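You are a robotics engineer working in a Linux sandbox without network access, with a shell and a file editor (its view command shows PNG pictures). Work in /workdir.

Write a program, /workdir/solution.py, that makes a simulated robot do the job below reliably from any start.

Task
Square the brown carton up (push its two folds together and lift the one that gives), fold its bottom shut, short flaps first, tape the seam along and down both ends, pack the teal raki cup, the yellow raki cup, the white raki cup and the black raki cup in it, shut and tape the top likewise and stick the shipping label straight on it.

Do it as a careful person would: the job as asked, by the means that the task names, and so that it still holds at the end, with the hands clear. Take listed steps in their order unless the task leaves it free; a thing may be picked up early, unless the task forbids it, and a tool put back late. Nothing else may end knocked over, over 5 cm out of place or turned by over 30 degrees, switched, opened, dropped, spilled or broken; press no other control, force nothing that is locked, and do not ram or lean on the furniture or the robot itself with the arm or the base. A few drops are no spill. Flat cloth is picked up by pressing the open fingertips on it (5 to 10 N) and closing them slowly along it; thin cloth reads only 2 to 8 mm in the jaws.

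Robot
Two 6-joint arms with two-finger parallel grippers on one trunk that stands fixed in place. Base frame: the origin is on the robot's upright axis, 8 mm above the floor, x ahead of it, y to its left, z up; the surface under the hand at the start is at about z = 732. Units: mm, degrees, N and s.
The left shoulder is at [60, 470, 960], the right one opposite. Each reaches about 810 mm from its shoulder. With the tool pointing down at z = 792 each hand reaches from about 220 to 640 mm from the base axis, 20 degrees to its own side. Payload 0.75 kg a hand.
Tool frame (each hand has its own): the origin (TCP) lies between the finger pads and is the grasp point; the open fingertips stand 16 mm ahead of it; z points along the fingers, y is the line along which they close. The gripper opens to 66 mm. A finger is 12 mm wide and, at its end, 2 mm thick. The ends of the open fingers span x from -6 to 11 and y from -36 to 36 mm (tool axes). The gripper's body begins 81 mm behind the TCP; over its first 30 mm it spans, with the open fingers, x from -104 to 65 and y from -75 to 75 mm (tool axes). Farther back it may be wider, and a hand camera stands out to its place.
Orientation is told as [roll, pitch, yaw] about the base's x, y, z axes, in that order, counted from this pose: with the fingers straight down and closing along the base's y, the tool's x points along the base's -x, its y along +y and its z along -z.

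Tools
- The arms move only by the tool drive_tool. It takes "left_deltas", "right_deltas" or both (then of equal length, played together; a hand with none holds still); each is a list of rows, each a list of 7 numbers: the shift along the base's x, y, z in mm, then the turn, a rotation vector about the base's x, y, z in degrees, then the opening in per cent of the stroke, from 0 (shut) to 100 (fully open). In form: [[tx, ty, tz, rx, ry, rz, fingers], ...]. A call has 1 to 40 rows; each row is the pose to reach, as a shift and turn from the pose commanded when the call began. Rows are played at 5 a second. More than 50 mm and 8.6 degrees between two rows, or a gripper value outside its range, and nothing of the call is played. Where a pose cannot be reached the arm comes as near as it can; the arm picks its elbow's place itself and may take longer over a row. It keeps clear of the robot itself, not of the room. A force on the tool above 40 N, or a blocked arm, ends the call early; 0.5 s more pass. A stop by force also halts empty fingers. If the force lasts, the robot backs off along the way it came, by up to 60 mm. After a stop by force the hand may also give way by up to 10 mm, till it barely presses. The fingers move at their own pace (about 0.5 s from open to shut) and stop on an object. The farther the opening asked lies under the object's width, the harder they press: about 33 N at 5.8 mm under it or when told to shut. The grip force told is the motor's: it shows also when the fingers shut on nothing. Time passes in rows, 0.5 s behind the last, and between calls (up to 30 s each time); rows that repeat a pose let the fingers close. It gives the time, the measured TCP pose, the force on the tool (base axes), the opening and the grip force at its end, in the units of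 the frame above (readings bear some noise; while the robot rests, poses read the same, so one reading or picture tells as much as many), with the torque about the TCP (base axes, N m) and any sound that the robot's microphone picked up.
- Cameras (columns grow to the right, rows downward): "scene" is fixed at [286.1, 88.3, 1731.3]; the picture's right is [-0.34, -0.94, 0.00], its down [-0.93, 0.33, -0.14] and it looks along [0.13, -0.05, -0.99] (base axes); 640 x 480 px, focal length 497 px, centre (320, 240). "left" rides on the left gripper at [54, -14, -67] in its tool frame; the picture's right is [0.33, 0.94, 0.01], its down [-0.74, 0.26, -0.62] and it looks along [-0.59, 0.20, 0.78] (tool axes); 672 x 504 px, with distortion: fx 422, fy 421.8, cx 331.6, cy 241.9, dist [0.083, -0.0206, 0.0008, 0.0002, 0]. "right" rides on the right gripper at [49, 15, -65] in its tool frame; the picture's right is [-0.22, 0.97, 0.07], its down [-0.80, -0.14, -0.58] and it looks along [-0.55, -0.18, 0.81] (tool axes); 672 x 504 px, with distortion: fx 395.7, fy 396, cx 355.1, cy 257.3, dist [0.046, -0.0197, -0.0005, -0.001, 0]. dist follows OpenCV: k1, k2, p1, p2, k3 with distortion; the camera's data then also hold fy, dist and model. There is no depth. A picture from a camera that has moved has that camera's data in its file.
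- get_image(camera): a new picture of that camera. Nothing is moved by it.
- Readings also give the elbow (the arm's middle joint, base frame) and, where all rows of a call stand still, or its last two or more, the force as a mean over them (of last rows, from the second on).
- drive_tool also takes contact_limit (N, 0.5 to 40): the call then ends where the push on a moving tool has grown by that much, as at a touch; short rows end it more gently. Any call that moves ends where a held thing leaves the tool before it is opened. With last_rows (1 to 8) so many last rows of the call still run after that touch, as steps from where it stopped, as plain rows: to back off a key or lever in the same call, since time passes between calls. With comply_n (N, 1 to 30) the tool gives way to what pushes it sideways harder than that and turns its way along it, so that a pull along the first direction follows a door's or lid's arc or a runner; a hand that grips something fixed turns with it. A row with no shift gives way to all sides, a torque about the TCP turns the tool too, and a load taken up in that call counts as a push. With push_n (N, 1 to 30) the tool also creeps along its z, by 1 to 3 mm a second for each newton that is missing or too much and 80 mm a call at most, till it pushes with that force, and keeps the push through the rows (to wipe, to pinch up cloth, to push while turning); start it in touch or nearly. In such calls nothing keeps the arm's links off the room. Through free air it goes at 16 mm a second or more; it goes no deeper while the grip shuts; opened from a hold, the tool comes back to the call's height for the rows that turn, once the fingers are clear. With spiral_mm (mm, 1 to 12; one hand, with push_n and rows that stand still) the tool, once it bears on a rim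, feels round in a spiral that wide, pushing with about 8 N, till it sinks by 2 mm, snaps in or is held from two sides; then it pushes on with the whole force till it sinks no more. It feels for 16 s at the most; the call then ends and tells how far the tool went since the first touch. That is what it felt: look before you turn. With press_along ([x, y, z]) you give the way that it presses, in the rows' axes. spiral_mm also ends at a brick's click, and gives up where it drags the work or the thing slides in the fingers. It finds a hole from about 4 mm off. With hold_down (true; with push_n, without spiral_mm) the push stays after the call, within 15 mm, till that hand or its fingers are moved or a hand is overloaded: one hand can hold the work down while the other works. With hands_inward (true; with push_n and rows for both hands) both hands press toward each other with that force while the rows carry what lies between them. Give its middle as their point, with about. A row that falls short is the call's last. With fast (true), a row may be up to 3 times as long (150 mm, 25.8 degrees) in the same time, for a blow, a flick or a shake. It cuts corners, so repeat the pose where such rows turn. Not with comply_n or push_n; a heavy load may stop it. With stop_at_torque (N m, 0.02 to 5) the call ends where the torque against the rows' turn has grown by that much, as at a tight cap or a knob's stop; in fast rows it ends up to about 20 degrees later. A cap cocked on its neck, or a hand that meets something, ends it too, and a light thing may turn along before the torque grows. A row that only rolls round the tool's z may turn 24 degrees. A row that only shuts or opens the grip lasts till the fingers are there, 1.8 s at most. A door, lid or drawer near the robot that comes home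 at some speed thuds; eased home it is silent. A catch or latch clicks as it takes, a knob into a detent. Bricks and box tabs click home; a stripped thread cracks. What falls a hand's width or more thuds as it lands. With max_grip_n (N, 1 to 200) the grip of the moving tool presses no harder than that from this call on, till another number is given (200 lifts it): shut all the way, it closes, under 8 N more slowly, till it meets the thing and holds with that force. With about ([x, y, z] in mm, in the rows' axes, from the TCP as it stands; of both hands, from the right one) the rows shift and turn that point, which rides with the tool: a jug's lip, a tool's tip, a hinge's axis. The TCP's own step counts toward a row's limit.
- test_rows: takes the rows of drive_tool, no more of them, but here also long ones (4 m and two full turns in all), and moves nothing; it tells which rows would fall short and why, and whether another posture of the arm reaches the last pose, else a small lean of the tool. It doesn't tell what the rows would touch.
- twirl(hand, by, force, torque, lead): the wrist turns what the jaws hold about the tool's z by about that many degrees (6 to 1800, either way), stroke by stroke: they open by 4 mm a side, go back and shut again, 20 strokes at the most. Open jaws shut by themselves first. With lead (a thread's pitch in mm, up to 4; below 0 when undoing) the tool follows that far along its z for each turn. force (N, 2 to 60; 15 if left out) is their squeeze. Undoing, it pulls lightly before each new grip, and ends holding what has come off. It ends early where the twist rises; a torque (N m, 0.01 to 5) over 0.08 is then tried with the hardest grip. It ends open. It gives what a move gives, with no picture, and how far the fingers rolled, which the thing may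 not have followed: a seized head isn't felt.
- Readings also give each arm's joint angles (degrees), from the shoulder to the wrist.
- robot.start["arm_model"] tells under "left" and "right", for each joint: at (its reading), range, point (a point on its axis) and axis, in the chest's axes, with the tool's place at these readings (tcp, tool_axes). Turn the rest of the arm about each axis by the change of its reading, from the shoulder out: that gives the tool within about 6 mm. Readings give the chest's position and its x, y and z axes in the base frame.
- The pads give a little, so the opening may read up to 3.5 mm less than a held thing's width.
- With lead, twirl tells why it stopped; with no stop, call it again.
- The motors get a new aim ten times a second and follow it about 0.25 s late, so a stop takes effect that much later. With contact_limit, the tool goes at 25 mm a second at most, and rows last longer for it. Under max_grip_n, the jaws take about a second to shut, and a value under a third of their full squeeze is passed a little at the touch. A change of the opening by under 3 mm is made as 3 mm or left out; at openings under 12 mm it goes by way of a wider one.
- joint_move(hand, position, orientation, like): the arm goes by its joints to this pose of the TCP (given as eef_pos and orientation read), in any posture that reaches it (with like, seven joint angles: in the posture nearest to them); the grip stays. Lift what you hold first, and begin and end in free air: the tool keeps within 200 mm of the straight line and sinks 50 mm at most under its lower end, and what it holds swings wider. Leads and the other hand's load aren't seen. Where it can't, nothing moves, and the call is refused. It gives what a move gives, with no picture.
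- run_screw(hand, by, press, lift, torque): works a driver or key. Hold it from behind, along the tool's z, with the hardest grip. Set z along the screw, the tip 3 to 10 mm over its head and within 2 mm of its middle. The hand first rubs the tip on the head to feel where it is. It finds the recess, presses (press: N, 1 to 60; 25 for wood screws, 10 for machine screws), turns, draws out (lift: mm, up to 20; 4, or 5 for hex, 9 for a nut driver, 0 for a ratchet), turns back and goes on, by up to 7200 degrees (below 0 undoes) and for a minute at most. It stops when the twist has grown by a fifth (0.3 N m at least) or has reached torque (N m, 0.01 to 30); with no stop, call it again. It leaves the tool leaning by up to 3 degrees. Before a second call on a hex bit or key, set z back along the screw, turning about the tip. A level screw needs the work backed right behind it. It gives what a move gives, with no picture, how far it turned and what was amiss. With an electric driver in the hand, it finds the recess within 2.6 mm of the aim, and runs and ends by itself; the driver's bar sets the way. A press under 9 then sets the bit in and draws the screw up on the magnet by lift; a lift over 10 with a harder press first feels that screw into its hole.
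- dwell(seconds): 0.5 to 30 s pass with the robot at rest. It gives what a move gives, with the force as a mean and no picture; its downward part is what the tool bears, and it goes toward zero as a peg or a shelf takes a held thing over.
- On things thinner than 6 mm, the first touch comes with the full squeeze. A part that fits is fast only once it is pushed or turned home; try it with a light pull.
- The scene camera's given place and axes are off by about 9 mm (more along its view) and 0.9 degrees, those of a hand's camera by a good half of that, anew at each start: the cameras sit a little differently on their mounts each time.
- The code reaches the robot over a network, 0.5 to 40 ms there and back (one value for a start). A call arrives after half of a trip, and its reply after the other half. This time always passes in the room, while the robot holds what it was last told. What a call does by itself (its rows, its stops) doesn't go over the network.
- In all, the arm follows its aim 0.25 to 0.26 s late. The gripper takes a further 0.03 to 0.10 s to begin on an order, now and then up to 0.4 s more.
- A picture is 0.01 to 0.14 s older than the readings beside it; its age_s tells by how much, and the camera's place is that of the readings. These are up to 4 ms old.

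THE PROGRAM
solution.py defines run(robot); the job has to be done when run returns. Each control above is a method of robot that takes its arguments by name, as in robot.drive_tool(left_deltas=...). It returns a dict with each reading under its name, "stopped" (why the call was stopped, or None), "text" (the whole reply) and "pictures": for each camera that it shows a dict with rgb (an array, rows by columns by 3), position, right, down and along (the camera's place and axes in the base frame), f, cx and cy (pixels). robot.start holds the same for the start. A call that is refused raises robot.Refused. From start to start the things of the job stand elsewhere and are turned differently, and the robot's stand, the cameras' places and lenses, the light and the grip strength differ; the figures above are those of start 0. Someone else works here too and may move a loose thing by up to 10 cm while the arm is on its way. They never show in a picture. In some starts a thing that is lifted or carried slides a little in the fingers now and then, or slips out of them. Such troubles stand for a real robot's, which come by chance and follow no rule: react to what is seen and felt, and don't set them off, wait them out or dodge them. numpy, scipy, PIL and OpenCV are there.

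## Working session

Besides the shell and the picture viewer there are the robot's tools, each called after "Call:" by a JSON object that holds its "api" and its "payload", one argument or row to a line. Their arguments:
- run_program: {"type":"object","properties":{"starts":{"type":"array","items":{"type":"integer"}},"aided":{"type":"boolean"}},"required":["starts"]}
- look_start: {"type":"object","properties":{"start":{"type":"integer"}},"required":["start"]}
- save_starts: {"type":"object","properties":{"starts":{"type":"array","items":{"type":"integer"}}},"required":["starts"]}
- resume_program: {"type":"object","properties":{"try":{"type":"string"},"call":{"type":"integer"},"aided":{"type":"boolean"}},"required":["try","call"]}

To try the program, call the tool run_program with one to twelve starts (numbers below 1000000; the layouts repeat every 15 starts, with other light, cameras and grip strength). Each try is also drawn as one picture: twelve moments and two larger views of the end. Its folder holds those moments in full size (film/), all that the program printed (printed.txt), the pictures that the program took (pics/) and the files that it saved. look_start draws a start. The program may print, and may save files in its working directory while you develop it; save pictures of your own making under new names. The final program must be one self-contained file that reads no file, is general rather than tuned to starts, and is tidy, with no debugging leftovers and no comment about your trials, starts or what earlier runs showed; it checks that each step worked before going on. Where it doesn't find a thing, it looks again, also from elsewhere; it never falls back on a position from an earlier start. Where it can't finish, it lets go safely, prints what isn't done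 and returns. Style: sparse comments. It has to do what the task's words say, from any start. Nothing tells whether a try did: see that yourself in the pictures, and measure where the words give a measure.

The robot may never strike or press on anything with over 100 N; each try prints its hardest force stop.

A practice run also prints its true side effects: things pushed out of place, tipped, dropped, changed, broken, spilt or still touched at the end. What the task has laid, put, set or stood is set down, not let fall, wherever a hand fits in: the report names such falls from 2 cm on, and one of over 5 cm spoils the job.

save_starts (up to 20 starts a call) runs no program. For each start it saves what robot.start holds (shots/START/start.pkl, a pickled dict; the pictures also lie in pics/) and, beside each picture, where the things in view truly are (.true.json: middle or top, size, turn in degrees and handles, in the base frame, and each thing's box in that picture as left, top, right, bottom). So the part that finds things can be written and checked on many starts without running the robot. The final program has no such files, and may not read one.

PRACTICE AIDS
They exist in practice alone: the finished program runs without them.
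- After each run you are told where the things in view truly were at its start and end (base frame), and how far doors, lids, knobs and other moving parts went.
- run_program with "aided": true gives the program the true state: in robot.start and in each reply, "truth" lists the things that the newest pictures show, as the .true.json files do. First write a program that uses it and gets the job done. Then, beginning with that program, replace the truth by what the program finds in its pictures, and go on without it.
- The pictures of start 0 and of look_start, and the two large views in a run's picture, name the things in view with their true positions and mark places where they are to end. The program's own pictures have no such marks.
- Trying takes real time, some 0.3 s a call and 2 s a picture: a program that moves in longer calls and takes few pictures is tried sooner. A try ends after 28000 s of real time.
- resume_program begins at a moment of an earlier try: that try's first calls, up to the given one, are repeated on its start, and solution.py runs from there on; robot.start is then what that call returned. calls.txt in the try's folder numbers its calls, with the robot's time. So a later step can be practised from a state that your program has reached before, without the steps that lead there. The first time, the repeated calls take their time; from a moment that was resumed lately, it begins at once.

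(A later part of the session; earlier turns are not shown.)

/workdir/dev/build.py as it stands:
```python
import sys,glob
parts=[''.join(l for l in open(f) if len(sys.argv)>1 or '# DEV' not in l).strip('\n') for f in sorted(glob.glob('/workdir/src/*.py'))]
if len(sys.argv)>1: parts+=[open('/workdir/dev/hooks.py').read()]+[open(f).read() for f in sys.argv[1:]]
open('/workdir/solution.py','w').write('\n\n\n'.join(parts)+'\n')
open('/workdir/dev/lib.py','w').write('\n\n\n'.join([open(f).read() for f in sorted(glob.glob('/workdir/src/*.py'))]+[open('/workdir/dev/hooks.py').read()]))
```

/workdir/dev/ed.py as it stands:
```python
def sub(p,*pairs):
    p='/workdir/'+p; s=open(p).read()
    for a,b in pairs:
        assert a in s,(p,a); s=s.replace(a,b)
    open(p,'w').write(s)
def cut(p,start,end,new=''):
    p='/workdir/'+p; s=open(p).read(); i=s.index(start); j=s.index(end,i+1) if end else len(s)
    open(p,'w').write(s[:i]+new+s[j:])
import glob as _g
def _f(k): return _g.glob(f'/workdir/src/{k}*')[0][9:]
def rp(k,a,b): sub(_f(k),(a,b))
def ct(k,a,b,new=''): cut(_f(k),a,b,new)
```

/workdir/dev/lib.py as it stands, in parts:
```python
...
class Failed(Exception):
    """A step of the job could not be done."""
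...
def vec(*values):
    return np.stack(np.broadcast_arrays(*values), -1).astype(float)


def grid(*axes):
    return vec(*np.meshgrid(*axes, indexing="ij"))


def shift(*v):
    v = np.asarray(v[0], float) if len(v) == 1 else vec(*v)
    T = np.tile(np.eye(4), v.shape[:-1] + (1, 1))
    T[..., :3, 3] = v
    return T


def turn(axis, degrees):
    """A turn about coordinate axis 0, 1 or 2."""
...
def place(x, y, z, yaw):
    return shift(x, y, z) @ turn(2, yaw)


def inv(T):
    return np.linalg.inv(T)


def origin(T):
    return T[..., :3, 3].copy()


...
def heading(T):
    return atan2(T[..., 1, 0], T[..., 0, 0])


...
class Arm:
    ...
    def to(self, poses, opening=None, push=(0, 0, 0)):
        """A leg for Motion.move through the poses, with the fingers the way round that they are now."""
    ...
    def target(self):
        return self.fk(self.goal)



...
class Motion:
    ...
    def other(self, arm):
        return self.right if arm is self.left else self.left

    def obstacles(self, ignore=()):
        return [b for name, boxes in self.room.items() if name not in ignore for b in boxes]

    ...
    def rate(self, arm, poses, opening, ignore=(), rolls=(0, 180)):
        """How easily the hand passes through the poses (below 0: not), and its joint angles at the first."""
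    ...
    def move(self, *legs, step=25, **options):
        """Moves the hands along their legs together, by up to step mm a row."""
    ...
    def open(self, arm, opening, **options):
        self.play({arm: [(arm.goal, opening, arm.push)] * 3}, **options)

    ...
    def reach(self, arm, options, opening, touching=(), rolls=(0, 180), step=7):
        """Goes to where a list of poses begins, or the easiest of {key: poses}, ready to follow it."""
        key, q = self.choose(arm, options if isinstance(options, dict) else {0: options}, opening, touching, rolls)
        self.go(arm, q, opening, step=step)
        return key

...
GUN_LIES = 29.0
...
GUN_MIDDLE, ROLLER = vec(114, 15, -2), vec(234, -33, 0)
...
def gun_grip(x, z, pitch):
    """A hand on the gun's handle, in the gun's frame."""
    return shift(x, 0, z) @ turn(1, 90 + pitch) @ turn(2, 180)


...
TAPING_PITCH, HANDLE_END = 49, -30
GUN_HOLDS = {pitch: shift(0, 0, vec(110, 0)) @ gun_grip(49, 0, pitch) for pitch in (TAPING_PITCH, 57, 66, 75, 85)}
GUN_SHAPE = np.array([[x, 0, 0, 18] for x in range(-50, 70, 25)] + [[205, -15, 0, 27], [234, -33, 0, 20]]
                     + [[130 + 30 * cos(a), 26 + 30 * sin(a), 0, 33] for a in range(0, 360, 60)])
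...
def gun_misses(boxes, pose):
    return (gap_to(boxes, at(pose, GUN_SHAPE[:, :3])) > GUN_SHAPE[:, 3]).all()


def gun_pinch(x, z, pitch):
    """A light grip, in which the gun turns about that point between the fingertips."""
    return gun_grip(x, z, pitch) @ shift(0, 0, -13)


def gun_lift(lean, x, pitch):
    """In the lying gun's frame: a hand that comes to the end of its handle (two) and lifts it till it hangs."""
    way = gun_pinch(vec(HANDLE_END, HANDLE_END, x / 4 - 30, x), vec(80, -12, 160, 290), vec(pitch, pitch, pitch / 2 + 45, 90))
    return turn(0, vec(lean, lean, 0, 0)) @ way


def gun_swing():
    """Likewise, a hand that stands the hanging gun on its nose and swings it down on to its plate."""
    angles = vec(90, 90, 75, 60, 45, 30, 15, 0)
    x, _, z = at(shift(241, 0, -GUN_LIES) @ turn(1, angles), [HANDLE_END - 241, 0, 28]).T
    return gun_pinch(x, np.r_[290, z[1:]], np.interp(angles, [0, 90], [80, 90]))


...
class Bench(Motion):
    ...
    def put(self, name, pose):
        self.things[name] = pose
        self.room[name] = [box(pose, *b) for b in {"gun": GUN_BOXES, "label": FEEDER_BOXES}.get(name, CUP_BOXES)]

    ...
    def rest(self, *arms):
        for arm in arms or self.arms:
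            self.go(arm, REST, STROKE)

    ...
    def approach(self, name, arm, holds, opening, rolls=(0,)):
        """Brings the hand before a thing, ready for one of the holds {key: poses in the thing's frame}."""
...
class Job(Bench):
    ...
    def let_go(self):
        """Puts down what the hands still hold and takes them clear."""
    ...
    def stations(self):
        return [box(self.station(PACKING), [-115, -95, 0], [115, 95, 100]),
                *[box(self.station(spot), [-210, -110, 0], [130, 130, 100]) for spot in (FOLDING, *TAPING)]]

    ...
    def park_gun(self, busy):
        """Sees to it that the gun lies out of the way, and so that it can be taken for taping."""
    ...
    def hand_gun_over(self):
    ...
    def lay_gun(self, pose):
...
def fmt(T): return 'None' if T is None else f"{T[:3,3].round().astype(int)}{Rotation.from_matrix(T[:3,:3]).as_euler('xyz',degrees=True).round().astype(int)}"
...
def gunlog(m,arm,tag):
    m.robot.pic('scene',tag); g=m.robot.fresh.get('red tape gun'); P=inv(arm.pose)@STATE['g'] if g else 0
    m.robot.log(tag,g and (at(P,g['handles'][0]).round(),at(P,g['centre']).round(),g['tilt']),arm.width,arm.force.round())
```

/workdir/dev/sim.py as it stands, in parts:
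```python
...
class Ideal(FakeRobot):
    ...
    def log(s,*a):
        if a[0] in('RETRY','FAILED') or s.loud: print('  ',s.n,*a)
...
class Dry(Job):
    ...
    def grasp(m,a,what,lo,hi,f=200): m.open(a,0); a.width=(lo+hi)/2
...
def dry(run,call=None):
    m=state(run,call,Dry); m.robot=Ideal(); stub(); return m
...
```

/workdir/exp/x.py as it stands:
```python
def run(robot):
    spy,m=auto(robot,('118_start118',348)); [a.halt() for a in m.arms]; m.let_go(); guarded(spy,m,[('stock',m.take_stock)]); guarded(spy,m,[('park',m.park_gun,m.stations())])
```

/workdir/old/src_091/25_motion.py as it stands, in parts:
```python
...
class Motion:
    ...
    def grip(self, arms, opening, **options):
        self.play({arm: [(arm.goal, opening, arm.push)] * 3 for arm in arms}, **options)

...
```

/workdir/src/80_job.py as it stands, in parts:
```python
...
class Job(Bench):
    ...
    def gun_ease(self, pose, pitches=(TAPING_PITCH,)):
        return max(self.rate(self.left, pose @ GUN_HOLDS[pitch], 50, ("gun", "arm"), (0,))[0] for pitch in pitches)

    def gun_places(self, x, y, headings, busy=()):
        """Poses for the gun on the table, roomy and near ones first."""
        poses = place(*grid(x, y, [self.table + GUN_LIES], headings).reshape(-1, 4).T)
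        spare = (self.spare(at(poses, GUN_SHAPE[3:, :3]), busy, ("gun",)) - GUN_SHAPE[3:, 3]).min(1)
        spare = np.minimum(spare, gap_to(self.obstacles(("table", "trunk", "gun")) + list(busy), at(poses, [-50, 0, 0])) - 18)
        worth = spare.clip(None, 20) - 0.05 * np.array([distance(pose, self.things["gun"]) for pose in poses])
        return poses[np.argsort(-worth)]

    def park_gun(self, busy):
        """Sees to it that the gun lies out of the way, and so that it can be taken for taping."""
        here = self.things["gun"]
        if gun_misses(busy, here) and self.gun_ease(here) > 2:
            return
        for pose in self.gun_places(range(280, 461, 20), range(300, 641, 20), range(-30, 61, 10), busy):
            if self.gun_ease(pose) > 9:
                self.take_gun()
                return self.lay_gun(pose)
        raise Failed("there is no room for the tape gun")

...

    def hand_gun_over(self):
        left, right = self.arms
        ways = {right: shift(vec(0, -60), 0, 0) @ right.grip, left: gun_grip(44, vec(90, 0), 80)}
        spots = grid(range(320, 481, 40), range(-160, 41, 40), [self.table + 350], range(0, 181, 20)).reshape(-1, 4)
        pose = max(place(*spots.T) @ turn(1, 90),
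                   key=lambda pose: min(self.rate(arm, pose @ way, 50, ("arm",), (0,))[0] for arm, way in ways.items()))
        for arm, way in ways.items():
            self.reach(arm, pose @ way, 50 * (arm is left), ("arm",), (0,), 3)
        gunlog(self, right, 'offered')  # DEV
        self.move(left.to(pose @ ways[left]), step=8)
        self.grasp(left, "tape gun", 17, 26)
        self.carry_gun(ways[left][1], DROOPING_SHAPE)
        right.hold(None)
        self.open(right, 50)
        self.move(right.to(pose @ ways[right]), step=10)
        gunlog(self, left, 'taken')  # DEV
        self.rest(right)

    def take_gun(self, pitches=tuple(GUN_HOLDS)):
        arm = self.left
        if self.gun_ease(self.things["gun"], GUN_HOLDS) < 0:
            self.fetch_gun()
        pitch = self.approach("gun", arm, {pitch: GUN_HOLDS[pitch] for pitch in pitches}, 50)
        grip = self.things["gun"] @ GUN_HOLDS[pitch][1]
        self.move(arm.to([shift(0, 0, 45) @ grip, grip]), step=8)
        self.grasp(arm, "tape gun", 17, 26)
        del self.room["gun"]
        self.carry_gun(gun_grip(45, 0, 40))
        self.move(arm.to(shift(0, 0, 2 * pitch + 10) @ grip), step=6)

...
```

```bash
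cd /workdir && python dev/build.py exp/x.py && cat dev/tfall.py && diff /tmp/src_before_fetch/80_job.py src/80_job.py | head -150
```

```text
from sim import *
rng=np.random.default_rng(int(sys.argv[1])); bad=0
for k in range(int(sys.argv[2])):
    m=dry('093_start32',789); m.tight=-9; m.berths={'teal':vec(-34,30,0),'yellow':vec(34,30,0)}; m.lost[:]=[]
    for n in CUPS: m.room.pop(n,0)
    for a in m.arms: a.hold(None)
    m.rest()
    while 1:
        x,y,yaw=(628,-101,38) if k==0 else rng.uniform([260,-400,0],[640,200,360])
        if m.spare(vec(x,y,m.table+25)[None],(),())[0]>30 or k==0: break
    m.put('white',tumbled(x,y,m.table,yaw,90)); n0=m.robot.n; t=time.time()
    try: m.pack('white'); print('ok',m.robot.n-n0,round(time.time()-t),end='; ')
    except Failed as e: print('\nFAIL',np.round([x,y,yaw]),{n:round(gap_to(b,vec(x,y,m.table+25))[()]) for n,b in m.room.items() if n in('carton','label','leaflet','trunk')})
62c62,64
<                 if arm.held == "gun":
---
>                 if arm.held == "gun" and arm.grip[0, 3] < 0:
>                     self.swing_gun(arm, self.on_plate())
>                 elif arm.held == "gun":
76a79,80
>             if name == "gun":
>                 self.lost += [cup for cup in CUPS if cup in self.room and gap_to(self.room[name], origin(self.things[cup])) < 60]
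144a149
>             self.right_cup(name)
146c151
<             if tilt_of(cup) or gap_to(busy, origin(cup)) < CUP_RADIUS or not self.packable(cup, CUPS):
---
>             if gap_to(busy, origin(cup)) < CUP_RADIUS or not self.packable(cup, CUPS):
171,174c176,178
<         self.right_cup(name)
<         arm = self.nearest_arm(origin(self.things[name]))
<         ways = down_to(self.free_spots(name, arm, busy))
<         self.take_cup(name, [(arm, cup_pinch(1, tilt), ways) for tilt in (15, 25, 35)])
---
>         ways = {arm: down_to(self.free_spots(name, arm, busy)) for arm in self.by_nearness(name)}
>         arm, ways = self.take_cup(name, [(arm, cup_pinch(side, tilt), ways[arm])
>                                          for arm in ways for tilt in (15, 25, 35, 45, 55) for side in (1, -1)])
176a181,183
>     def by_nearness(self, name):
>         return sorted(self.arms, key=lambda arm: arm is not self.nearest_arm(origin(self.things[name])))
> 
182,188c189,190
<             arms = sorted(self.arms, key=lambda arm: arm is not self.nearest_arm(origin(self.things[name])))
<             plans = []
<             for plan in itertools.chain(*[self.turnings(name, arm) for arm in arms]):
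<                 plans.append(plan)
<                 if self.cup_ease(name, *plan) > 3:
<                     break
<             arm, ways = self.take_cup(name, plans, STROKE)
---
>             plans = (plan for arm in self.by_nearness(name) for plan in self.turnings(name, arm))
>             arm, ways = self.take_cup(name, plans, STROKE, 3)
195c197
<         spots, lies = self.free_spots(name, arm, count=5), tilt_of(self.things[name]) == 90
---
>         spots, lies = self.free_spots(name, arm, self.stations()[:1], 5), tilt_of(self.things[name]) == 90
203c205
<     def cup_ease(self, name, arm, grip, ways, opening=STROKE):
---
>     def cup_ease(self, name, arm, grip, ways, opening=30):
211,213c213,220
<     def take_cup(self, name, plans, opening=30):
<         """Lifts a cup by the easiest of the plans (arm, grip, ways down to its new place); returns its arm and ways."""
<         arm, grip, ways = max(plans, key=lambda plan: self.cup_ease(name, *plan, opening))
---
>     def take_cup(self, name, plans, opening=30, enough=8):
>         """Lifts a cup by an easy one of the plans (arm, grip, ways down to its new place); returns its arm and ways."""
>         rated = []
>         for plan in plans:
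>             rated.append((self.cup_ease(name, *plan, opening), plan))
>             if rated[-1][0] >= enough:
>                 break
>         arm, grip, ways = max(rated, key=lambda r: r[0])[1]
242a250,259
>     def away_from(self, name):
>         """A spot to which the standing carton can be slid so that a hand gets at that cup."""
>         def worth(spot):
>             way = between(self.station(PACKING), self.station(spot), 4)
>             rim = at(way, rectangle(-LENGTH / 2, -WIDTH / 2, LENGTH / 2, WIDTH / 2, 25)[::5])
>             room = min(norm(rim[-1] - origin(self.things[name])).min(), 130)
>             return room + 9 * min(self.spare(rim, (), ("carton",)).min(), 12) - 0.2 * norm(spot - PACKING)
> 
>         return max(PACKING + grid(range(-25, 76, 25), range(-90, 181, 30), [0]).reshape(-1, 3), key=worth)
> 
243a261,263
>         def plans():
>             return [(arm, cup_pinch(np.sign(berth.prod()), 15), down_into(self.carton, berth)) for arm in self.arms[::-1]]
> 
247d266
<         self.right_cup(name)
249,250c268,275
<         grip = cup_pinch(np.sign(berth.prod()), 15)
<         arm, _ = self.take_cup(name, [(arm, grip, down_into(self.carton, berth)) for arm in self.arms[::-1]])
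---
>         if tilt_of(self.things[name]) or all(self.cup_ease(name, *plan) <= -2 for plan in plans()):
>             self.set_up(self.away_from(name))
>             if tilt_of(self.things[name]):
>                 self.right_cup(name)
>             else:
>                 self.park_cup(name, self.stations())
>             self.set_up(PACKING)
>         arm, _ = self.take_cup(name, plans())
263,264c288,297
<     def gun_ease(self, pose):
<         return self.rate(self.left, pose @ GUN_HOLDS[TAPING_PITCH], 50, ("gun", "arm"), (0,))[0]
---
>     def gun_ease(self, pose, pitches=(TAPING_PITCH,)):
>         return max(self.rate(self.left, pose @ GUN_HOLDS[pitch], 50, ("gun", "arm"), (0,))[0] for pitch in pitches)
> 
>     def gun_places(self, x, y, headings, busy=()):
>         """Poses for the gun on the table, roomy and near ones first."""
>         poses = place(*grid(x, y, [self.table + GUN_LIES], headings).reshape(-1, 4).T)
>         spare = (self.spare(at(poses, GUN_SHAPE[3:, :3]), busy, ("gun",)) - GUN_SHAPE[3:, 3]).min(1)
>         spare = np.minimum(spare, gap_to(self.obstacles(("table", "trunk", "gun")) + list(busy), at(poses, [-50, 0, 0])) - 18)
>         worth = spare.clip(None, 20) - 0.05 * np.array([distance(pose, self.things["gun"]) for pose in poses])
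>         return poses[np.argsort(-worth)]
269c302
<         if (gap_to(busy, at(here, GUN_SHAPE[:, :3])) > GUN_SHAPE[:, 3]).all() and self.gun_ease(here) > 2:
---
>         if gun_misses(busy, here) and self.gun_ease(here) > 2:
271,276c304
<         spots = grid(np.arange(280, 461, 20), np.arange(300, 641, 20), [self.table + GUN_LIES], np.arange(-30, 61, 10))
<         poses = place(*spots.reshape(-1, 4).T)
<         spare = (self.spare(at(poses, GUN_SHAPE[3:, :3]), busy, ("gun",)) - GUN_SHAPE[3:, 3]).min(1)
<         spare = np.minimum(spare, gap_to(busy, at(poses, [-50, 0, 0])) - 18)
<         worth = spare.clip(None, 20) - 0.05 * np.array([distance(pose, here) for pose in poses])
<         for pose in poses[np.argsort(-worth)]:
---
>         for pose in self.gun_places(range(280, 461, 20), range(300, 641, 20), range(-30, 61, 10), busy):
281a310,369
>     def on_plate(self):
>         return place(*origin(self.things["gun"])[:2], self.table + GUN_LIES, heading(self.things["gun"]))
> 
>     def fetch_gun(self):
>         """Lays a gun that is upside down or out of reach where the left hand can take it."""
>         here, loose = self.things["gun"], ("gun", "table", "arm")
>         holds = {hold: inv(here) @ self.on_plate() @ gun_lift(*hold)
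>                  for hold in itertools.product((0, 12, -12), (0, 120, 240, -130), (90, 65, 115, 45, 135))}
>         arm = max(self.arms, key=lambda arm: min(max(self.rate(arm, here @ way, 40, loose)[0] for way in holds.values()), 3))
>         self.rest(self.other(arm))
>         way = holds[self.approach("gun", arm, holds, 40, (0, 180))]
>         roll = turn(2, 180 * (here[2, 2] * arm.target[:3, 0] @ here[:3, 0] < 0))
>         for goal in self.gun_places(range(260, 541, 30), range(250, 641, 30), range(-180, 180, 20)):
>             if (gun_misses(self.obstacles(loose), goal) and self.gun_ease(goal, GUN_HOLDS) > 5
>                     and self.rate(self.left, goal @ gun_swing() @ roll, 50, loose, (0,))[0] > 3):
>                 break
>         else:
>             raise Failed("there is no room for the tape gun")
>         self.robot.log('fetch', arm.name, fmt(goal))  # DEV
>         self.move(arm.to(self.things["gun"] @ way[:2]), step=8)
>         self.grasp(arm, "tape gun", 17, 32, 14)
>         del self.room["gun"]
>         arm.hold("gun", gun_pinch(HANDLE_END - 5, 0, 0) @ roll, GUN_SHAPE, 3, GUN_MIDDLE)
>         self.move(arm.to(self.things["gun"] @ way[2:]), step=10)
>         gunlog(self, arm, 'hangs')  # DEV
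>         if arm is self.left:
>             self.swing_gun(arm, goal)
>         else:
>             self.hand_gun_over()
>             self.lay_gun(goal)
> 
>     def swing_gun(self, arm, pose):
>         way = pose @ gun_swing() @ turn(2, 180 * (arm.grip[2, 0] < 0))
```

Call:
{"api": "resume_program", "payload": {
  "try": "118_start118",
  "call": 348,
  "aided": true
}}

```text
start 118: the program ran to its end; ended at 1065 s after 136 calls; force stops 0; side effects: pk gun is still touched; picture: runs/121_start118/film.png
truly, at the start (base frame, mm): brown carton middle [476.0, 282.0, 746.0], turned -79.0 degrees; teal raki cup middle [432.0, -302.0, 770.0], turned 134.0 degrees; brown carton inside top [437.0, 274.0, 818.0], turned -79.0 degrees; yellow raki cup middle [517.0, 2.0, 770.0], turned -104.0 degrees; white raki cup middle [355.0, -33.0, 770.0], turned -45.0 degrees; black raki cup middle [342.0, 139.0, 770.0], turned 177.0 degrees; shipping label middle [603.0, -181.0, 820.0], turned -103.0 degrees; brown carton left bottom flap middle [395.0, 291.0, 752.0], turned to 0.0 degrees (shut 90.0, open 0.0); brown carton front bottom flap middle [396.0, 266.0, 746.0], turned to -0.0 degrees (shut 90.0, open 0.0); brown carton left wall middle [471.0, 306.0, 752.0], turned to 2.0 degrees (shut 90.0, open 0.0); brown carton back bottom flap middle [423.0, 129.0, 755.0], turned to 0.0 degrees (shut 90.0, open 0.0); brown carton right bottom flap middle [432.0, 105.0, 749.0], turned to -0.0 degrees (shut 90.0, open 0.0); brown carton back wall middle [503.0, 145.0, 755.0], turned to 178.0 degrees (shut 90.0, open 0.0); brown carton left top flap middle [547.0, 322.0, 752.0], turned to 0.0 degrees (shut 90.0, open 0.0); brown carton front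 top flap middle [555.0, 298.0, 746.0], turned to -0.0 degrees (shut 90.0, open 0.0); brown carton back top flap middle [583.0, 160.0, 755.0], turned to 0.0 degrees (shut 90.0, open 0.0)
truly, at the end (base frame, mm): brown carton middle [354.0, 164.0, 861.0], turned -129.0 degrees; teal raki cup middle [432.0, -302.0, 770.0], turned 134.0 degrees; brown carton inside top [409.0, 118.0, 900.0], turned -129.0 degrees; yellow raki cup middle [556.0, -118.0, 768.0], turned -68.0 degrees; white raki cup middle [416.0, -206.0, 768.0], turned -39.0 degrees; black raki cup middle [422.0, 601.0, 770.0], turned -141.0 degrees; shipping label middle [603.0, -181.0, 820.0], turned -103.0 degrees; red tape gun middle [502.0, -177.0, 916.0], turned 131.0 degrees; label feeder middle [629.0, -187.0, 782.0], turned -103.0 degrees; brown carton back bottom flap middle [444.0, 89.0, 930.0], turned to 48.2 degrees (shut 90.0, open 0.0); brown carton right bottom flap middle [370.0, 71.0, 905.0], turned to 86.5 degrees (shut 90.0, open 0.0); brown carton back wall middle [465.0, 72.0, 861.0], turned to 90.1 degrees (shut 90.0, open 0.0); clay rosette middle [448.0, 676.0, 774.0], turned -74.0 degrees; brown carton front bottom flap middle [374.0, 147.0, 930.0], turned to 48.2 degrees (shut 90.0, open 0.0); clay rosette middle [426.0, 749.0, 774.0], turned -74.0 degrees; brown carton left bottom flap middle [448.0, 165.0, 905.0], turned to 86.5 degrees (shut 90.0, open 0.0)
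truly, parts that move: brown carton left bottom flap turns from 90 (shut) to 0 (open) degrees: 0 at the start, 0 to 86.5 on the way, 86.5 at the end; brown carton front bottom flap turns from 90 (shut) to 0 (open) degrees: -0 at the start, -0 to 48.2 on the way, 48.2 at the end; brown carton left wall turns from 90 (shut) to 0 (open) degrees: 2 at the start, 2 to 89.9 on the way, 89.9 at the end; brown carton back bottom flap turns from 90 (shut) to 0 (open) degrees: 0 at the start, 0 to 48.2 on the way, 48.2 at the end; brown carton right bottom flap turns from 90 (shut) to 0 (open) degrees: -0 at the start, -0 to 86.5 on the way, 86.5 at the end; brown carton back wall turns from 90 (shut) to 0 (open) degrees: 178 at the start, 90.1 to 178 on the way, 90.1 at the end; brown carton left top flap turns from 90 (shut) to 0 (open) degrees: 0 at the start, 0 to 0.4 on the way, 0.4 at the end; brown carton front top flap turns from 90 (shut) to 0 (open) degrees: -0 at the start, -0.1 to -0 on the way, -0.1 at the end
```

```bash
cd /workdir && cut -c1-230 runs/121_start118/out.txt; ls runs/121_start118/my | grep -v '_[lr].png' | grep png
```

```text
#352 ===== stock t 825.6
#366 carton [408 116 862][   0    0 -128] 90 [48. 87. 48. 87.] 0.94 off[-0.3 -0.7 -0.  -0.1 -0.1  1. ] true 90 [48.2 86.5 48.2 86.5]
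#372 spot gun 2 [ 493 -202  765][180  -4 120] 0.48 [-28.2 -19.4  -7.5   6.3]
#379 spot white 2 [ 422 -219  745][0 0 0] 0.19 [  6.  -36.3  12.5   0. ]
#379 brown [ 408.  -184.   775.4] 0.62
#391 fallen [ 417.1 -183.8  769.4] [-0.2  1.   0. ] 0.46 true [ 416. -183.  768.] 88 10.0
#398 spot yellow 2 None 0 None
#398 brown [ 556.  -108.   775.4] 0.54
#409 fallen [ 556.1 -118.   769.4] [0.8 0.6 0. ] 0.38 true [ 555. -119.  769.] 87 -68.0
#409 END t 918.5 cpu 15
#409 ===== park t 918.5
#413 spot gun 1 [ 685 -281  774][  0   0 168] 0.0 [163.5 -98.2   1.5  46.6]
#420 spot gun 2 [ 493 -202  765][180  -4 121] 0.56 [-28.5 -19.1  -7.5   6.3]
#421 fetch right [380 490 774][  0   0 -60]
#423 grasp tape gun right 22.0
#425 hangs (array([-5., -2., 49.]), array([ 14.,  16., 139.]), 102) 22.0 [-3. -2. -6.]
#425 RETRY the right hand has no room to work ['park_gun1805', 'take_gun1872', 'fetch_gun1837', 'hand_gun_over1858', 'reach502', 'choose396']
#436 carton [407 118 862][   0    0 -129] 90 [48. 87. 48. 87.] 0.97 off[-1.4  1.6 -0.1 -0.1 -0.1  0.1] true 90 [48.2 86.5 48.2 86.5]
#437 RETRY the right hand has no room to work ['park_gun1805', 'take_gun1872', 'fetch_gun1819', 'approach1440', 'come1437', 'reach502', 'choose396']
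#447 carton [407 119 862][   0    0 -129] 90 [48. 87. 48. 87.] 0.97 off[-1.3  1.6 -0.1 -0.1 -0.1  0.1] true 90 [48.2 86.5 48.2 86.5]
#448 RETRY the right hand has no room to work ['park_gun1805', 'take_gun1872', 'fetch_gun1819', 'approach1440', 'come1437', 'reach502', 'choose396']
#458 carton [407 118 862][   0    0 -129] 90 [48. 87. 48. 87.] 0.97 off[-1.2  1.2 -0.1 -0.1 -0.1  0.2] true 90 [48.2 86.5 48.2 86.5]
#459 RETRY the right hand has no room to work ['park_gun1805', 'take_gun1872', 'fetch_gun1819', 'approach1440', 'come1437', 'reach502', 'choose396']
#469 carton [407 119 862][   0    0 -129] 90 [48. 87. 48. 87.] 0.97 off[-1.1  2.  -0.1 -0.1 -0.1  0. ] true 90 [48.2 86.5 48.2 86.5]
#470 RETRY the right hand has no room to work ['park_gun1805', 'take_gun1872', 'fetch_gun1819', 'approach1440', 'come1437', 'reach502', 'choose396']
#480 carton [407 118 862][   0    0 -129] 90 [48. 87. 48. 87.] 0.97 off[-1.7  1.2 -0.1 -0.1 -0.1 -0. ] true 90 [48.2 86.5 48.2 86.5]
#481 RETRY the right hand has no room to work ['park_gun1805', 'take_gun1872', 'fetch_gun1819', 'approach1440', 'come1437', 'reach502', 'choose396']
#484 FAILED the right hand has no room to work
#484 END t 1065.1 cpu 34
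425_hangs_s.png
426_fail_s.png
438_fail_s.png
449_fail_s.png
460_fail_s.png
471_fail_s.png
482_fail_s.png
```

View /workdir/runs/121_start118/film.png

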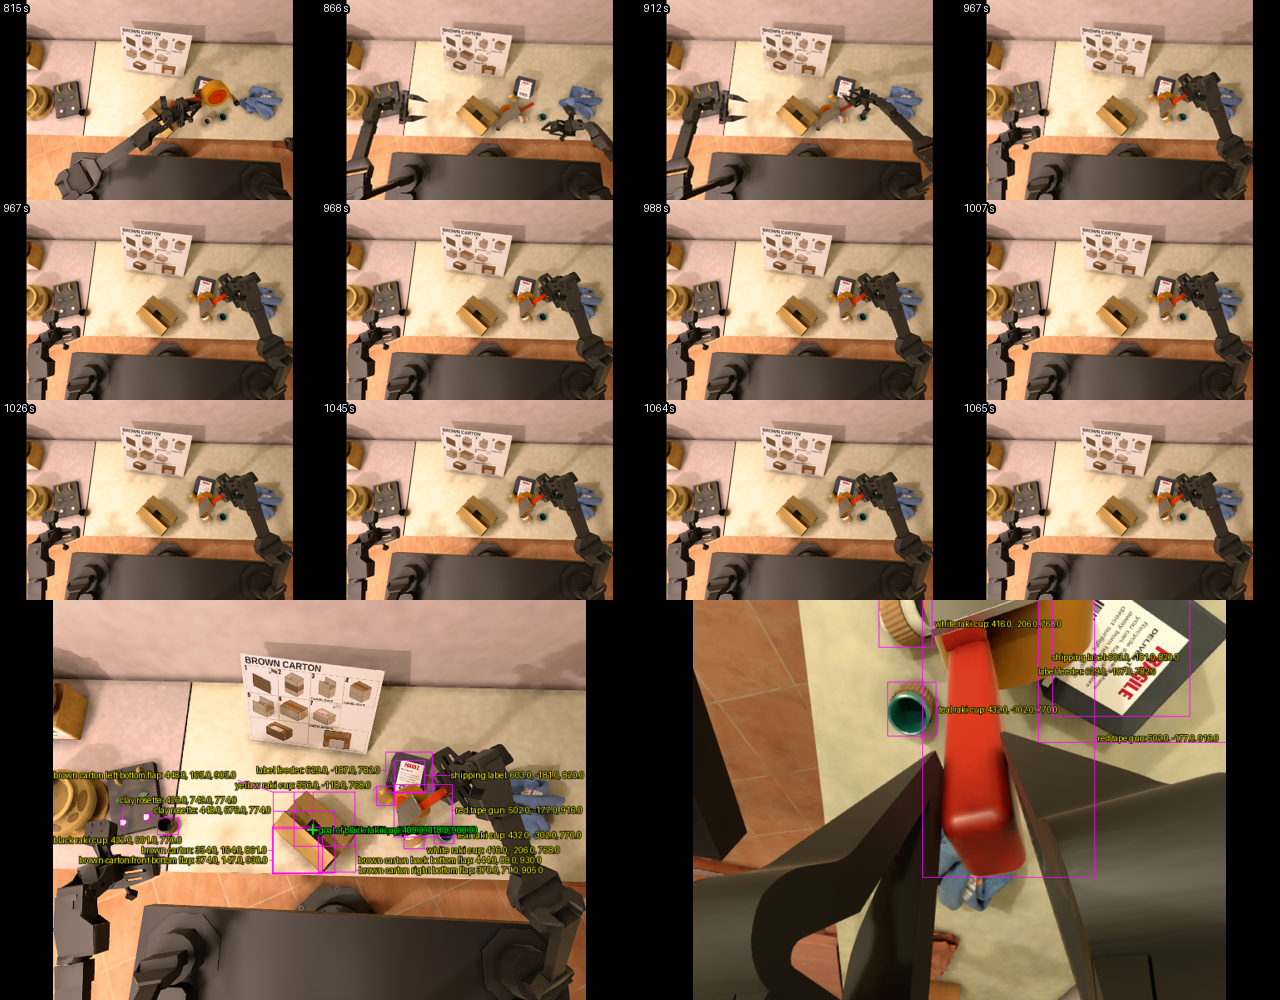

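```bash
cd /workdir; cat dev/sim.py | head -90; cat dev/tgun.py; cd dev; cat > /tmp/t1.py <<'E'
from sim import *
m=dry('121_start118',425); m.tight=-9
left,right=m.arms
ways = {right: shift(vec(0, -60), 0, 0) @ right.grip, left: gun_grip(44, vec(90, 0), 80)}
print(fmt(right.grip))
for h in (290,310,330,350):
    spots = grid(range(280, 521, 40), range(-240, 41, 40), [m.table + h], range(0, 181, 20)).reshape(-1, 4)
    R=[[m.rate(arm, place(*s)@turn(1,90) @ way, 50, ("arm",), (0,))[0] for arm, way in ways.items()] for s in spots]
    R=np.array(R); o=np.argsort(-R.min(1))[:5]
    print(h); print(np.c_[spots[o],R[o]])
E
PYTHONPATH=. python /tmp/t1.py
```

```text
# offline: whole job with a robot that follows exactly, stubbed vision and optional random mishaps
from data import *
import traceback,random
class Ideal(FakeRobot):
    fresh={}; n=0; p=0; last={'clock':0}; loud=False
    class Refused(Exception): pass
    def box(s): return np.eye(4),0
    def log(s,*a):
        if a[0] in('RETRY','FAILED') or s.loud: print('  ',s.n,*a)
    def pic(s,*a): pass
    def dump(s): pass
    def __getattr__(s,n):
        def call(**k):
            s.n+=1; return dict(stopped='mishap' if n=='drive_tool' and random.random()<s.p else None,text='')
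        return call
class Dry(Job):
    def take(m,r): m.heard='rip snap'; return r
    def play(m,paths,**k):
        for a,p in paths.items():
            a.q=p[-1][0]; a.width=p[-1][1] or (a.width if a.held else 4)
        Job.play(m,paths,**k)
    def grasp(m,a,what,lo,hi,f=200): m.open(a,0); a.width=(lo+hi)/2
    def see_label(m): m.look(m.left,origin(seam_of(m.carton)),280*Z); return seam_of(m.carton)@shift(0,-26,0)
    def picture(m,a): return None
    def find(m,name,*a): return m.things[name],.5
    def crack(m,base,h):
        m.move(m.left.to(left_fold(base)),m.right.to(right_fold(base,2))); return 0
    def choose(m,a,options,o,ig=(),rolls=(0,180)):
        try: k,q=Job.choose(m,a,options,o,ig,rolls)
        except Failed: print('  NO',a.name,{k:why(m,a,p,o,ig,rolls) for k,p in list(options.items())[:8]}); raise
        w=why(m,a,options[k],o,ig,rolls)
        if int(w[:3])<m.tight: print('  tight',a.name,'/'.join(f.name for f in traceback.extract_stack()[-5:-2]),k,w)
        return k,q
    tight=4
def stub():
    lib.gunlog=lib.cuplog=lib.rep=lib.lablog=lib.rollerlog=lib.off=lib.coff=lambda *a:0
    lib.fit_carton=lambda v,b,g,*a:(g[0],.95); lib.agreement=lambda *a:.9; lib.taped=lambda *a:True
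    lib.find_pinch=lambda *a:(np.zeros(3),1)
    lib.find_grip=lambda *a:(gun_grip(40,0,35),1.7)
def why(m,a,p,o=24,ig=(),rolls=(0,180)):
    p=np.reshape(p,(-1,4,4)); e,q0=m.rate(a,p,o,ig,rolls)
    if e>12: return '%3d     '%e
    if a.fk(q0)[:3,0]@p[0][:3,0]<0: p=p@turn(2,180)
    q=a.ik(p,np.sign(q0[4])); sh=a.shape(q,o); g={n:(gap_to(b,sh[0])-sh[1]).min(-1) for n,b in m.room.items() if n not in ig}; n=min(g,key=lambda n:g[n].min())
    mg=np.minimum(q-LIMITS[:,0],LIMITS[:,1]-q)
    return '%3d%-5s'%(max(e,-99),n[:3]+str(g[n].argmin()) if g[n].min()<e+3 else 'j%d@%d'%(mg.min(0).argmin(),mg.min(1).argmin()) if mg.min()<e+3 else 'sg%d'%np.abs(q[:,4]).argmin())
def dry(run,call=None):
    m=state(run,call,Dry); m.robot=Ideal(); stub(); return m
def dry_layout(s):
    stub(); lf,T,bare=pickle.load(open(f'/workdir/dev/ck/d{s}.pkl','rb')); m=Dry(Ideal()); m.table=truez(T); m.put_table(m.table,lf,300); m.put_carton(true_carton(T).but(shear=FLAT,folds=[0]*4))
    for a in m.arms: a.goal=a.q=REST; a.anchored=True
    for n in('gun','label')+CUPS: m.put(n,true_pose(T,n))
    m.gun_home=m.things['gun']
    m.bare=ndimage.binary_closing(bare|(gap_to(m.obstacles(("table","leaflet","trunk","label")),MAP+(m.table+5)*Z)<25),iterations=4); return m
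def shake(m,seed):
    "another stand height, calibration, and noisy outcomes"
    r=np.random.default_rng(seed); C=pickle.load(open('/workdir/dev/ck/offsets.pkl','rb'))
    for k,a in enumerate(m.arms): a.offsets,a.base_error,a.mount=C[r.integers(len(C))][k]
    D=shift(*r.normal(0,3,2),r.uniform(729,749)-m.table); m.table+=D[2,3]
    for n in('table','leaflet'): m.room[n]=[(D@p,h) for p,h in m.room[n]]
    for n in list(m.things): m.put(n,D@m.things[n])
    m.gun_home=m.things['gun']; m.put_carton(m.carton.but(pose=D@m.carton.pose)); last=[None]
    def fit(v,b,g,*a):
        c=g[0]
        if last[0] is None or distance(last[0],c.pose)>1:
            o=shift(origin(c.pose)); k=1 if c.shear>FLAT else .4; c=c.but(pose=o@place(*r.normal(1,4*k,2),0,r.normal(0,1.8*k))@inv(o)@c.pose)
        last[0]=c.pose; return c,.95
    lib.fit_carton=fit; g=[gun_grip(45,0,33),gun_grip(48,0,47)][r.integers(2)]; lib.find_grip=lambda *a:(g,1.7)
if __name__=='__main__':
    for s in eval(sys.argv[1]):
        t=time.time(); random.seed(s); m=dry_layout(s%15); m.robot.p=float(sys.argv[2]) if len(sys.argv)>2 else 0
        if s>=15: shake(m,s); m.tight=0
        if m.robot.p: lib.retried=lambda m,e: 'mishap' in str(e) or retried(m,e); m.tight=0
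        try: whole(m.robot,m,'square')
        except Exception: print(traceback.format_exc()[-420:])
        print('layout',s,s%15,m.robot.n,'calls',round(time.time()-t),'s',flush=True)
# dry: gun dropped anywhere near its way, either side up
from sim import *
lib.retried=lambda m,e:0; Dry.choose=Job.choose; bad=0
for s in eval(sys.argv[1]):
    rng=np.random.default_rng(s); m=dry_layout(s%15); m.tight=-99
    j,A,c=pickle.load(open(f'/tmp/snap_{s%15}_shut.pkl','rb')); vars(m).update(j); m.put_carton(Carton(**c))
    for a,d in zip(m.arms,A): vars(a).update(d)
    m.rest(); F=[]; m.robot.log=lambda *a: a[0]=='fetch' and F.append(a[1][0]+a[2])
    while 1:
        x,y,h=rng.uniform([260,-300,-180],[620,600,180]); P=place(x,y,m.table,h)@(GUN_UPSET if s%2 else shift(0,0,29)); S=at(P,GUN_SHAPE[:,:3])
        if (m.spare(S,(),('gun',))-GUN_SHAPE[:,3]).min()>0: break
    m.put('gun',P); t=time.time(); e=''
    try: m.park_gun(m.stations())
    except Failed as x: bad+=1; e=f"FAIL {x} {[f.name for f in traceback.extract_tb(x.__traceback__)][2:6]}"
    print(s,origin(P)[:2].round(),round(h),*[' '.join(f.split()) for f in F],round(time.time()-t),e,flush=True)Traceback (most recent call last):
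  File "/tmp/t1.py", line 1, in <module>
    from sim import *
  File "/workdir/dev/sim.py", line 2, in <module>
    from data import *
  File "/workdir/dev/data.py", line 2, in <module>
    from lib import *
  File "/workdir/dev/lib.py", line 5, in <module>
    import cv2
ModuleNotFoundError: No module named 'cv2'
```

```bash
cd /workdir/dev; echo $PYTHONPATH; PYTHONPATH=.:$PYTHONPATH python /tmp/t1.py
```

```text
[-48   0   0][ 0 90  0]
290
[[ 320.  -200.  1035.4   80.    15.    15. ]
 [ 320.  -200.  1035.4  140.    15.    15. ]
 [ 280.  -160.  1035.4  160.    15.    15. ]
 [ 280.  -160.  1035.4   80.    15.    15. ]
 [ 280.  -160.  1035.4  100.    15.    15. ]]
310
[[ 280.  -240.  1055.4   80.    15.    15. ]
 [ 280.  -200.  1055.4  120.    13.9   15. ]
 [ 280.  -200.  1055.4   80.    13.9   15. ]
 [ 280.  -200.  1055.4  140.    13.9   15. ]
 [ 280.  -240.  1055.4  120.    15.    13.8]]
330
[[ 280.  -240.  1075.4  120.    10.7   13.5]
 [ 280.  -240.  1075.4   80.    10.7   15. ]
 [ 280.  -240.  1075.4  140.    10.7   10.6]
 [ 320.  -240.  1075.4  100.     9.4    9.5]
 [ 320.  -240.  1075.4  120.     9.4    9.7]]
350
[[ 280.  -240.  1095.4   80.     6.1   15. ]
 [ 280.  -240.  1095.4  140.     6.1   10. ]
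 [ 280.  -240.  1095.4  120.     6.1   13.7]
 [ 280.  -240.  1095.4  100.     6.1    5.7]
 [ 320.  -240.  1095.4  120.     4.3   10. ]]<sys>:0: UserWarning: Gimbal lock detected. Setting third angle to zero since it is not possible to uniquely determine all angles.
```

```bash
cd /workdir && python - <<'E'
import sys; sys.path.insert(0,'dev')
from ed import *
rp('80','range(-160, 41, 40), [self.table + 350]','range(-240, 41, 40), [self.table + 330]')
rp('80','self.reach(arm, way, 0, ("table", "leaflet"), (0,), 3)','self.reach(arm, way, 0, tuple(self.room), (0,), 3)')
E
python dev/build.py exp/x.py; cd dev; cat > /tmp/t1.py <<'E'
from sim import *
m=dry('121_start118',425); m.tight=5; m.robot.loud=True
m.hand_gun_over(); m.lay_gun(place(380,490,774,-60)); print('ok'); m.park_gun(m.stations()); print('parked',fmt(m.things['gun']))
m=dry('121_start118',425); m.let_go(); print([a.held for a in m.arms])
E
PYTHONPATH=.:$PYTHONPATH python /tmp/t1.py
```

```text
   17 laid 0 [ 1.  -0.8  1.3]
ok
   20 spot gun 1 [380 490 774][  0   0 -60] 0.5 0
   29 laid 0 [ 1.  -0.8  1.3]
parked [340 480 774][  0   0 -30]Traceback (most recent call last):
  File "/workdir/dev/sim.py", line 29, in choose
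    try: k,q=Job.choose(m,a,options,o,ig,rolls)
             ~~~~~~~~~~^^^^^^^^^^^^^^^^^^^^^^^^
  File "/workdir/dev/lib.py", line 398, in choose
    raise Failed(f"the {arm.name} hand has no room to work")
lib.Failed: the right hand has no room to work

During handling of the above exception, another exception occurred:

Traceback (most recent call last):
  File "/tmp/t1.py", line 4, in <module>
    m=dry('121_start118',425); m.let_go(); print([a.held for a in m.arms])
                               ~~~~~~~~^^
  File "/workdir/dev/lib.py", line 1572, in let_go
    self.swing_gun(arm, self.on_plate())
    ~~~~~~~~~~~~~~^^^^^^^^^^^^^^^^^^^^^^
  File "/workdir/dev/lib.py", line 1852, in swing_gun
    self.reach(arm, way, 0, tuple(self.room), (0,), 3)
    ~~~~~~~~~~^^^^^^^^^^^^^^^^^^^^^^^^^^^^^^^^^^^^^^^^
  File "/workdir/dev/lib.py", line 504, in reach
    key, q = self.choose(arm, options if isinstance(options, dict) else {0: options}, opening, touching, rolls)
             ~~~~~~~~~~~^^^^^^^^^^^^^^^^^^^^^^^^^^^^^^^^^^^^^^^^^^^^^^^^^^^^^^^^^^^^^^^^^^^^^^^^^^^^^^^^^^^^^^^
  File "/workdir/dev/sim.py", line 30, in choose
    except Failed: print('  NO',a.name,{k:why(m,a,p,o,ig,rolls) for k,p in list(options.items())[:8]}); raise
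                                          ~~~^^^^^^^^^^^^^^^^^^
  File "/workdir/dev/sim.py", line 44, in why
    q=a.ik(p,np.sign(q0[4])); sh=a.shape(q,o); g={n:(gap_to(b,sh[0])-sh[1]).min(-1) for n,b in m.room.items() if n not in ig}; n=min(g,key=lambda n:g[n].min())
                                                                                                                                 ~~~^^^^^^^^^^^^^^^^^^^^^^^^^^^
ValueError: min() iterable argument is empty
```

```bash
cd /workdir && python - <<'E'
import sys; sys.path.insert(0,'dev')
from ed import *
ct('80','    def park_gun(self, busy):','    def hand_gun_over(self):','''    def gun_berth(self, busy):
        for pose in self.gun_places(range(280, 461, 20), range(300, 641, 20), range(-30, 61, 10), busy):
            if self.gun_ease(pose) > 9:
                return pose
        raise Failed("there is no room for the tape gun")

    def park_gun(self, busy):
        """Sees to it that the gun lies out of the way, and so that it can be taken for taping."""
        self.fetch_gun()
        if not (gun_misses(busy, self.things["gun"]) and self.gun_ease(self.things["gun"]) > 2):
            berth = self.gun_berth(busy)
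            self.take_gun()
            self.lay_gun(berth)

    def fetch_gun(self):
        """Lays a gun that is upside down or out of reach where the left hand can take it."""
        here, loose = self.things["gun"], ("gun", "table", "arm")
        if self.gun_ease(here, GUN_HOLDS) >= 0:
            return
        on_plate = inv(here) @ place(*origin(here)[:2], self.table + GUN_LIES, heading(here))
        holds = {hold: on_plate @ gun_lift(*hold)
                 for hold in itertools.product((0, 12, -12), (0, 120, 240, -130), (90, 65, 115, 45, 135))}
        arm = max(self.arms, key=lambda arm: min(max(self.rate(arm, here @ way, 40, loose)[0] for way in holds.values()), 3))
        self.rest(self.other(arm))
        way = holds[self.approach("gun", arm, holds, 40, (0, 180))]
        roll = turn(2, 180 * (here[2, 2] * arm.target[:3, 0] @ here[:3, 0] < 0))
        self.robot.log('fetch', arm.name, fmt(here))  # DEV
        self.move(arm.to(self.things["gun"] @ way[:2]), step=8)
        self.grasp(arm, "tape gun", 17, 32, 14)
        del self.room["gun"]
        arm.hold("gun", gun_pinch(HANDLE_END - 5, 0, 0) @ roll, GUN_SHAPE, 3, GUN_MIDDLE)
        self.move(arm.to(self.things["gun"] @ way[2:]), step=10)
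        gunlog(self, arm, 'hangs')  # DEV
        if arm is self.left:
            return self.swing_gun(arm)
        self.things["gun"] = self.gun_berth(self.stations())
        self.hand_gun_over()
        self.lay_gun(self.things["gun"])

    def swing_gun(self, arm):
        """Lays down a gun that hangs from the hand."""
        way, loose = gun_swing() @ turn(2, 180 * (arm.grip[2, 0] < 0)), ("table", "leaflet")
        for pose in self.gun_places(range(260, 541, 30), -arm.sign * np.arange(160, 641, 30), range(-180, 180, 20)):
            if (gun_misses(self.obstacles(("table",)), pose) and (arm is self.right or self.gun_ease(pose, GUN_HOLDS) > 5)
                    and self.rate(arm, pose @ way, 0, loose, (0,))[0] > 3):
                break
        else:
            raise Failed("there is no room for the tape gun")
        self.reach(arm, pose @ way, 0, loose, (0,), 3)
        gunlog(self, arm, 'over ' + fmt(pose))  # DEV
        self.move(arm.to(pose @ way), step=8)
        gunlog(self, arm, 'swung')  # DEV
        arm.hold(None)
        self.put("gun", pose)
        self.open(arm, 50)
        self.move(arm.to(shift(0, 0, 80) @ arm.target), step=10)

''')
rp('80','''                    self.swing_gun(arm, self.on_plate())''','''                    self.swing_gun(arm)''')
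rp('80','''        arm = self.left
        if self.gun_ease(self.things["gun"], GUN_HOLDS) < 0:
            self.fetch_gun()
''','''        arm = self.left
        self.fetch_gun()
''')
E
cat dev/ed.py; grep -n "def hand_gun_over" -B3 -A3 src/80_job.py; python dev/build.py exp/x.py; cd dev; cat > /tmp/t1.py <<'E'
from sim import *
m=dry('121_start118',425); t=time.time(); m.robot.loud=True; m.let_go(); print([a.held for a in m.arms],fmt(m.things['gun']),time.time()-t)
m=dry('121_start118',409); m.robot.loud=True; m.park_gun(m.stations()); print(fmt(m.things['gun']))
E
PYTHONPATH=.:$PYTHONPATH python /tmp/t1.py; (python tgun.py 'range(25)' > /tmp/g1.txt &  python tgun.py 'range(25,50)' > /tmp/g2.txt; wait); cat /tmp/g1.txt /tmp/g2.txt | grep -c . ; grep FAIL /tmp/g1.txt /tmp/g2.txt | cut -c1-200
```

```text
def sub(p,*pairs):
    p='/workdir/'+p; s=open(p).read()
    for a,b in pairs:
        assert a in s,(p,a); s=s.replace(a,b)
    open(p,'w').write(s)
def cut(p,start,end,new=''):
    p='/workdir/'+p; s=open(p).read(); i=s.index(start); j=s.index(end,i+1) if end else len(s)
    open(p,'w').write(s[:i]+new+s[j:])
import glob as _g
def _f(k): return _g.glob(f'/workdir/src/{k}*')[0][9:]
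def rp(k,a,b): sub(_f(k),(a,b))
def ct(k,a,b,new=''): cut(_f(k),a,b,new)
353-        self.open(arm, 50)
354-        self.move(arm.to(shift(0, 0, 80) @ arm.target), step=10)
355-
356:    def hand_gun_over(self):
357-        left, right = self.arms
358-        ways = {right: shift(vec(0, -60), 0, 0) @ right.grip, left: gun_grip(44, vec(90, 0), 80)}
359-        spots = grid(range(320, 481, 40), range(-240, 41, 40), [self.table + 330], range(0, 181, 20)).reshape(-1, 4)
[None, None] [ 350 -520  774][ 0  0 40] 0.4129045009613037
  tight right fetch_gun/approach/come (0, 0, 135)   0whi1 
   2 spot gun 1 [ 493 -202  765][180  -4 120] 0.5 0
   2 fetch right [ 493 -202  765][180  -4 120]
   21 laid 0 [ 1.  -0.1  0.8]
[440 420 774][  0   0 -30]
50
/tmp/g1.txt:1 [444. 555.] -128 l[444 555 754][-180 -4 -128] 25 FAIL there is no room for the tape gun ['fetch_gun', 'swing_gun']
/tmp/g1.txt:4 [578.  44.] 86 0 FAIL the left hand has no room to work ['fetch_gun', 'approach', 'come', 'reach']
/tmp/g1.txt:5 [505. 483.] -98 l[505 483 758][-180 -4 -98] 20 FAIL there is no room for the tape gun ['fetch_gun', 'swing_gun']
/tmp/g1.txt:6 [619. 195.] 134 l[619 195 777][ 0 0 134] 23 FAIL there is no room for the tape gun ['fetch_gun', 'swing_gun']
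/tmp/g1.txt:7 [443. 484.] -50 l[443 484 770][180 -4 -50] 24 FAIL there is no room for the tape gun ['fetch_gun', 'swing_gun']
/tmp/g1.txt:9 [540. 344.] 150 l[540 344 754][180 -4 150] 23 FAIL there is no room for the tape gun ['fetch_gun', 'swing_gun']
/tmp/g1.txt:11 [565. 229.] -69 l[565 229 765][180 -4 -69] 22 FAIL there is no room for the tape gun ['fetch_gun', 'swing_gun']
/tmp/g1.txt:13 [615. -42.] 113 0 FAIL the right hand has no room to work ['fetch_gun', 'approach', 'come', 'reach']
/tmp/g1.txt:15 [509. 434.] -56 l[509 434 752][180 -4 -56] 20 FAIL there is no room for the tape gun ['fetch_gun', 'swing_gun']
/tmp/g1.txt:17 [273. 211.] 39 l[273 211 754][180 -4 39] 22 FAIL there is no room for the tape gun ['fetch_gun', 'swing_gun']
/tmp/g1.txt:19 [541. 185.] -68 l[541 185 752][180 -4 -68] 22 FAIL there is no room for the tape gun ['fetch_gun', 'swing_gun']
/tmp/g1.txt:21 [ 503. -123.] 62 0 FAIL the right hand has no room to work ['fetch_gun', 'approach', 'come', 'reach']
/tmp/g1.txt:23 [496. 188.] 126 0 FAIL the left hand has no room to work ['fetch_gun', 'approach', 'come', 'reach']
/tmp/g2.txt:25 [617. 408.] -136 l[617 408 755][-180 -4 -136] 25 FAIL there is no room for the tape gun ['fetch_gun', 'swing_gun']
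/tmp/g2.txt:26 [606. 168.] -107 0 FAIL the left hand has no room to work ['fetch_gun', 'approach', 'come', 'reach']
/tmp/g2.txt:27 [545. 455.] 162 l[545 455 754][180 -4 162] 26 FAIL there is no room for the tape gun ['fetch_gun', 'swing_gun']
/tmp/g2.txt:29 [574. 108.] -71 0 FAIL the left hand has no room to work ['fetch_gun', 'approach', 'come', 'reach']
/tmp/g2.txt:31 [446. 272.] 34 l[446 272 754][180 -4 34] 27 FAIL there is no room for the tape gun ['fetch_gun', 'swing_gun']
/tmp/g2.txt:33 [538. 423.] -173 l[538 423 760][-180 -4 -173] 22 FAIL there is no room for the tape gun ['fetch_gun', 'swing_gun']
/tmp/g2.txt:35 [333. 244.] 22 l[333 244 758][180 -4 22] 18 FAIL there is no room for the tape gun ['fetch_gun', 'swing_gun']
/tmp/g2.txt:37 [513. 296.] -155 l[513 296 770][ 180 -4 -155] 22 FAIL there is no room for the tape gun ['fetch_gun', 'swing_gun']
/tmp/g2.txt:39 [500. 388.] 57 l[500 388 754][180 -4 57] 24 FAIL there is no room for the tape gun ['fetch_gun', 'swing_gun']
/tmp/g2.txt:41 [603. 391.] -135 l[603 391 765][-180 -4 -135] 24 FAIL there is no room for the tape gun ['fetch_gun', 'swing_gun']
/tmp/g2.txt:43 [600. 234.] 159 l[600 234 764][180 -4 159] 18 FAIL there is no room for the tape gun ['fetch_gun', 'swing_gun']
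/tmp/g2.txt:45 [552. 159.] 101 l[552 159 752][180 -4 101] 20 FAIL there is no room for the tape gun ['fetch_gun', 'swing_gun']
/tmp/g2.txt:47 [435. 348.] 22 l[435 348 754][180 -4 22] 21 FAIL there is no room for the tape gun ['fetch_gun', 'swing_gun']
/tmp/g2.txt:49 [485. 290.] -175 l[485 290 752][-180 -4 -175] 22 FAIL there is no room for the tape gun ['fetch_gun', 'swing_gun']
```

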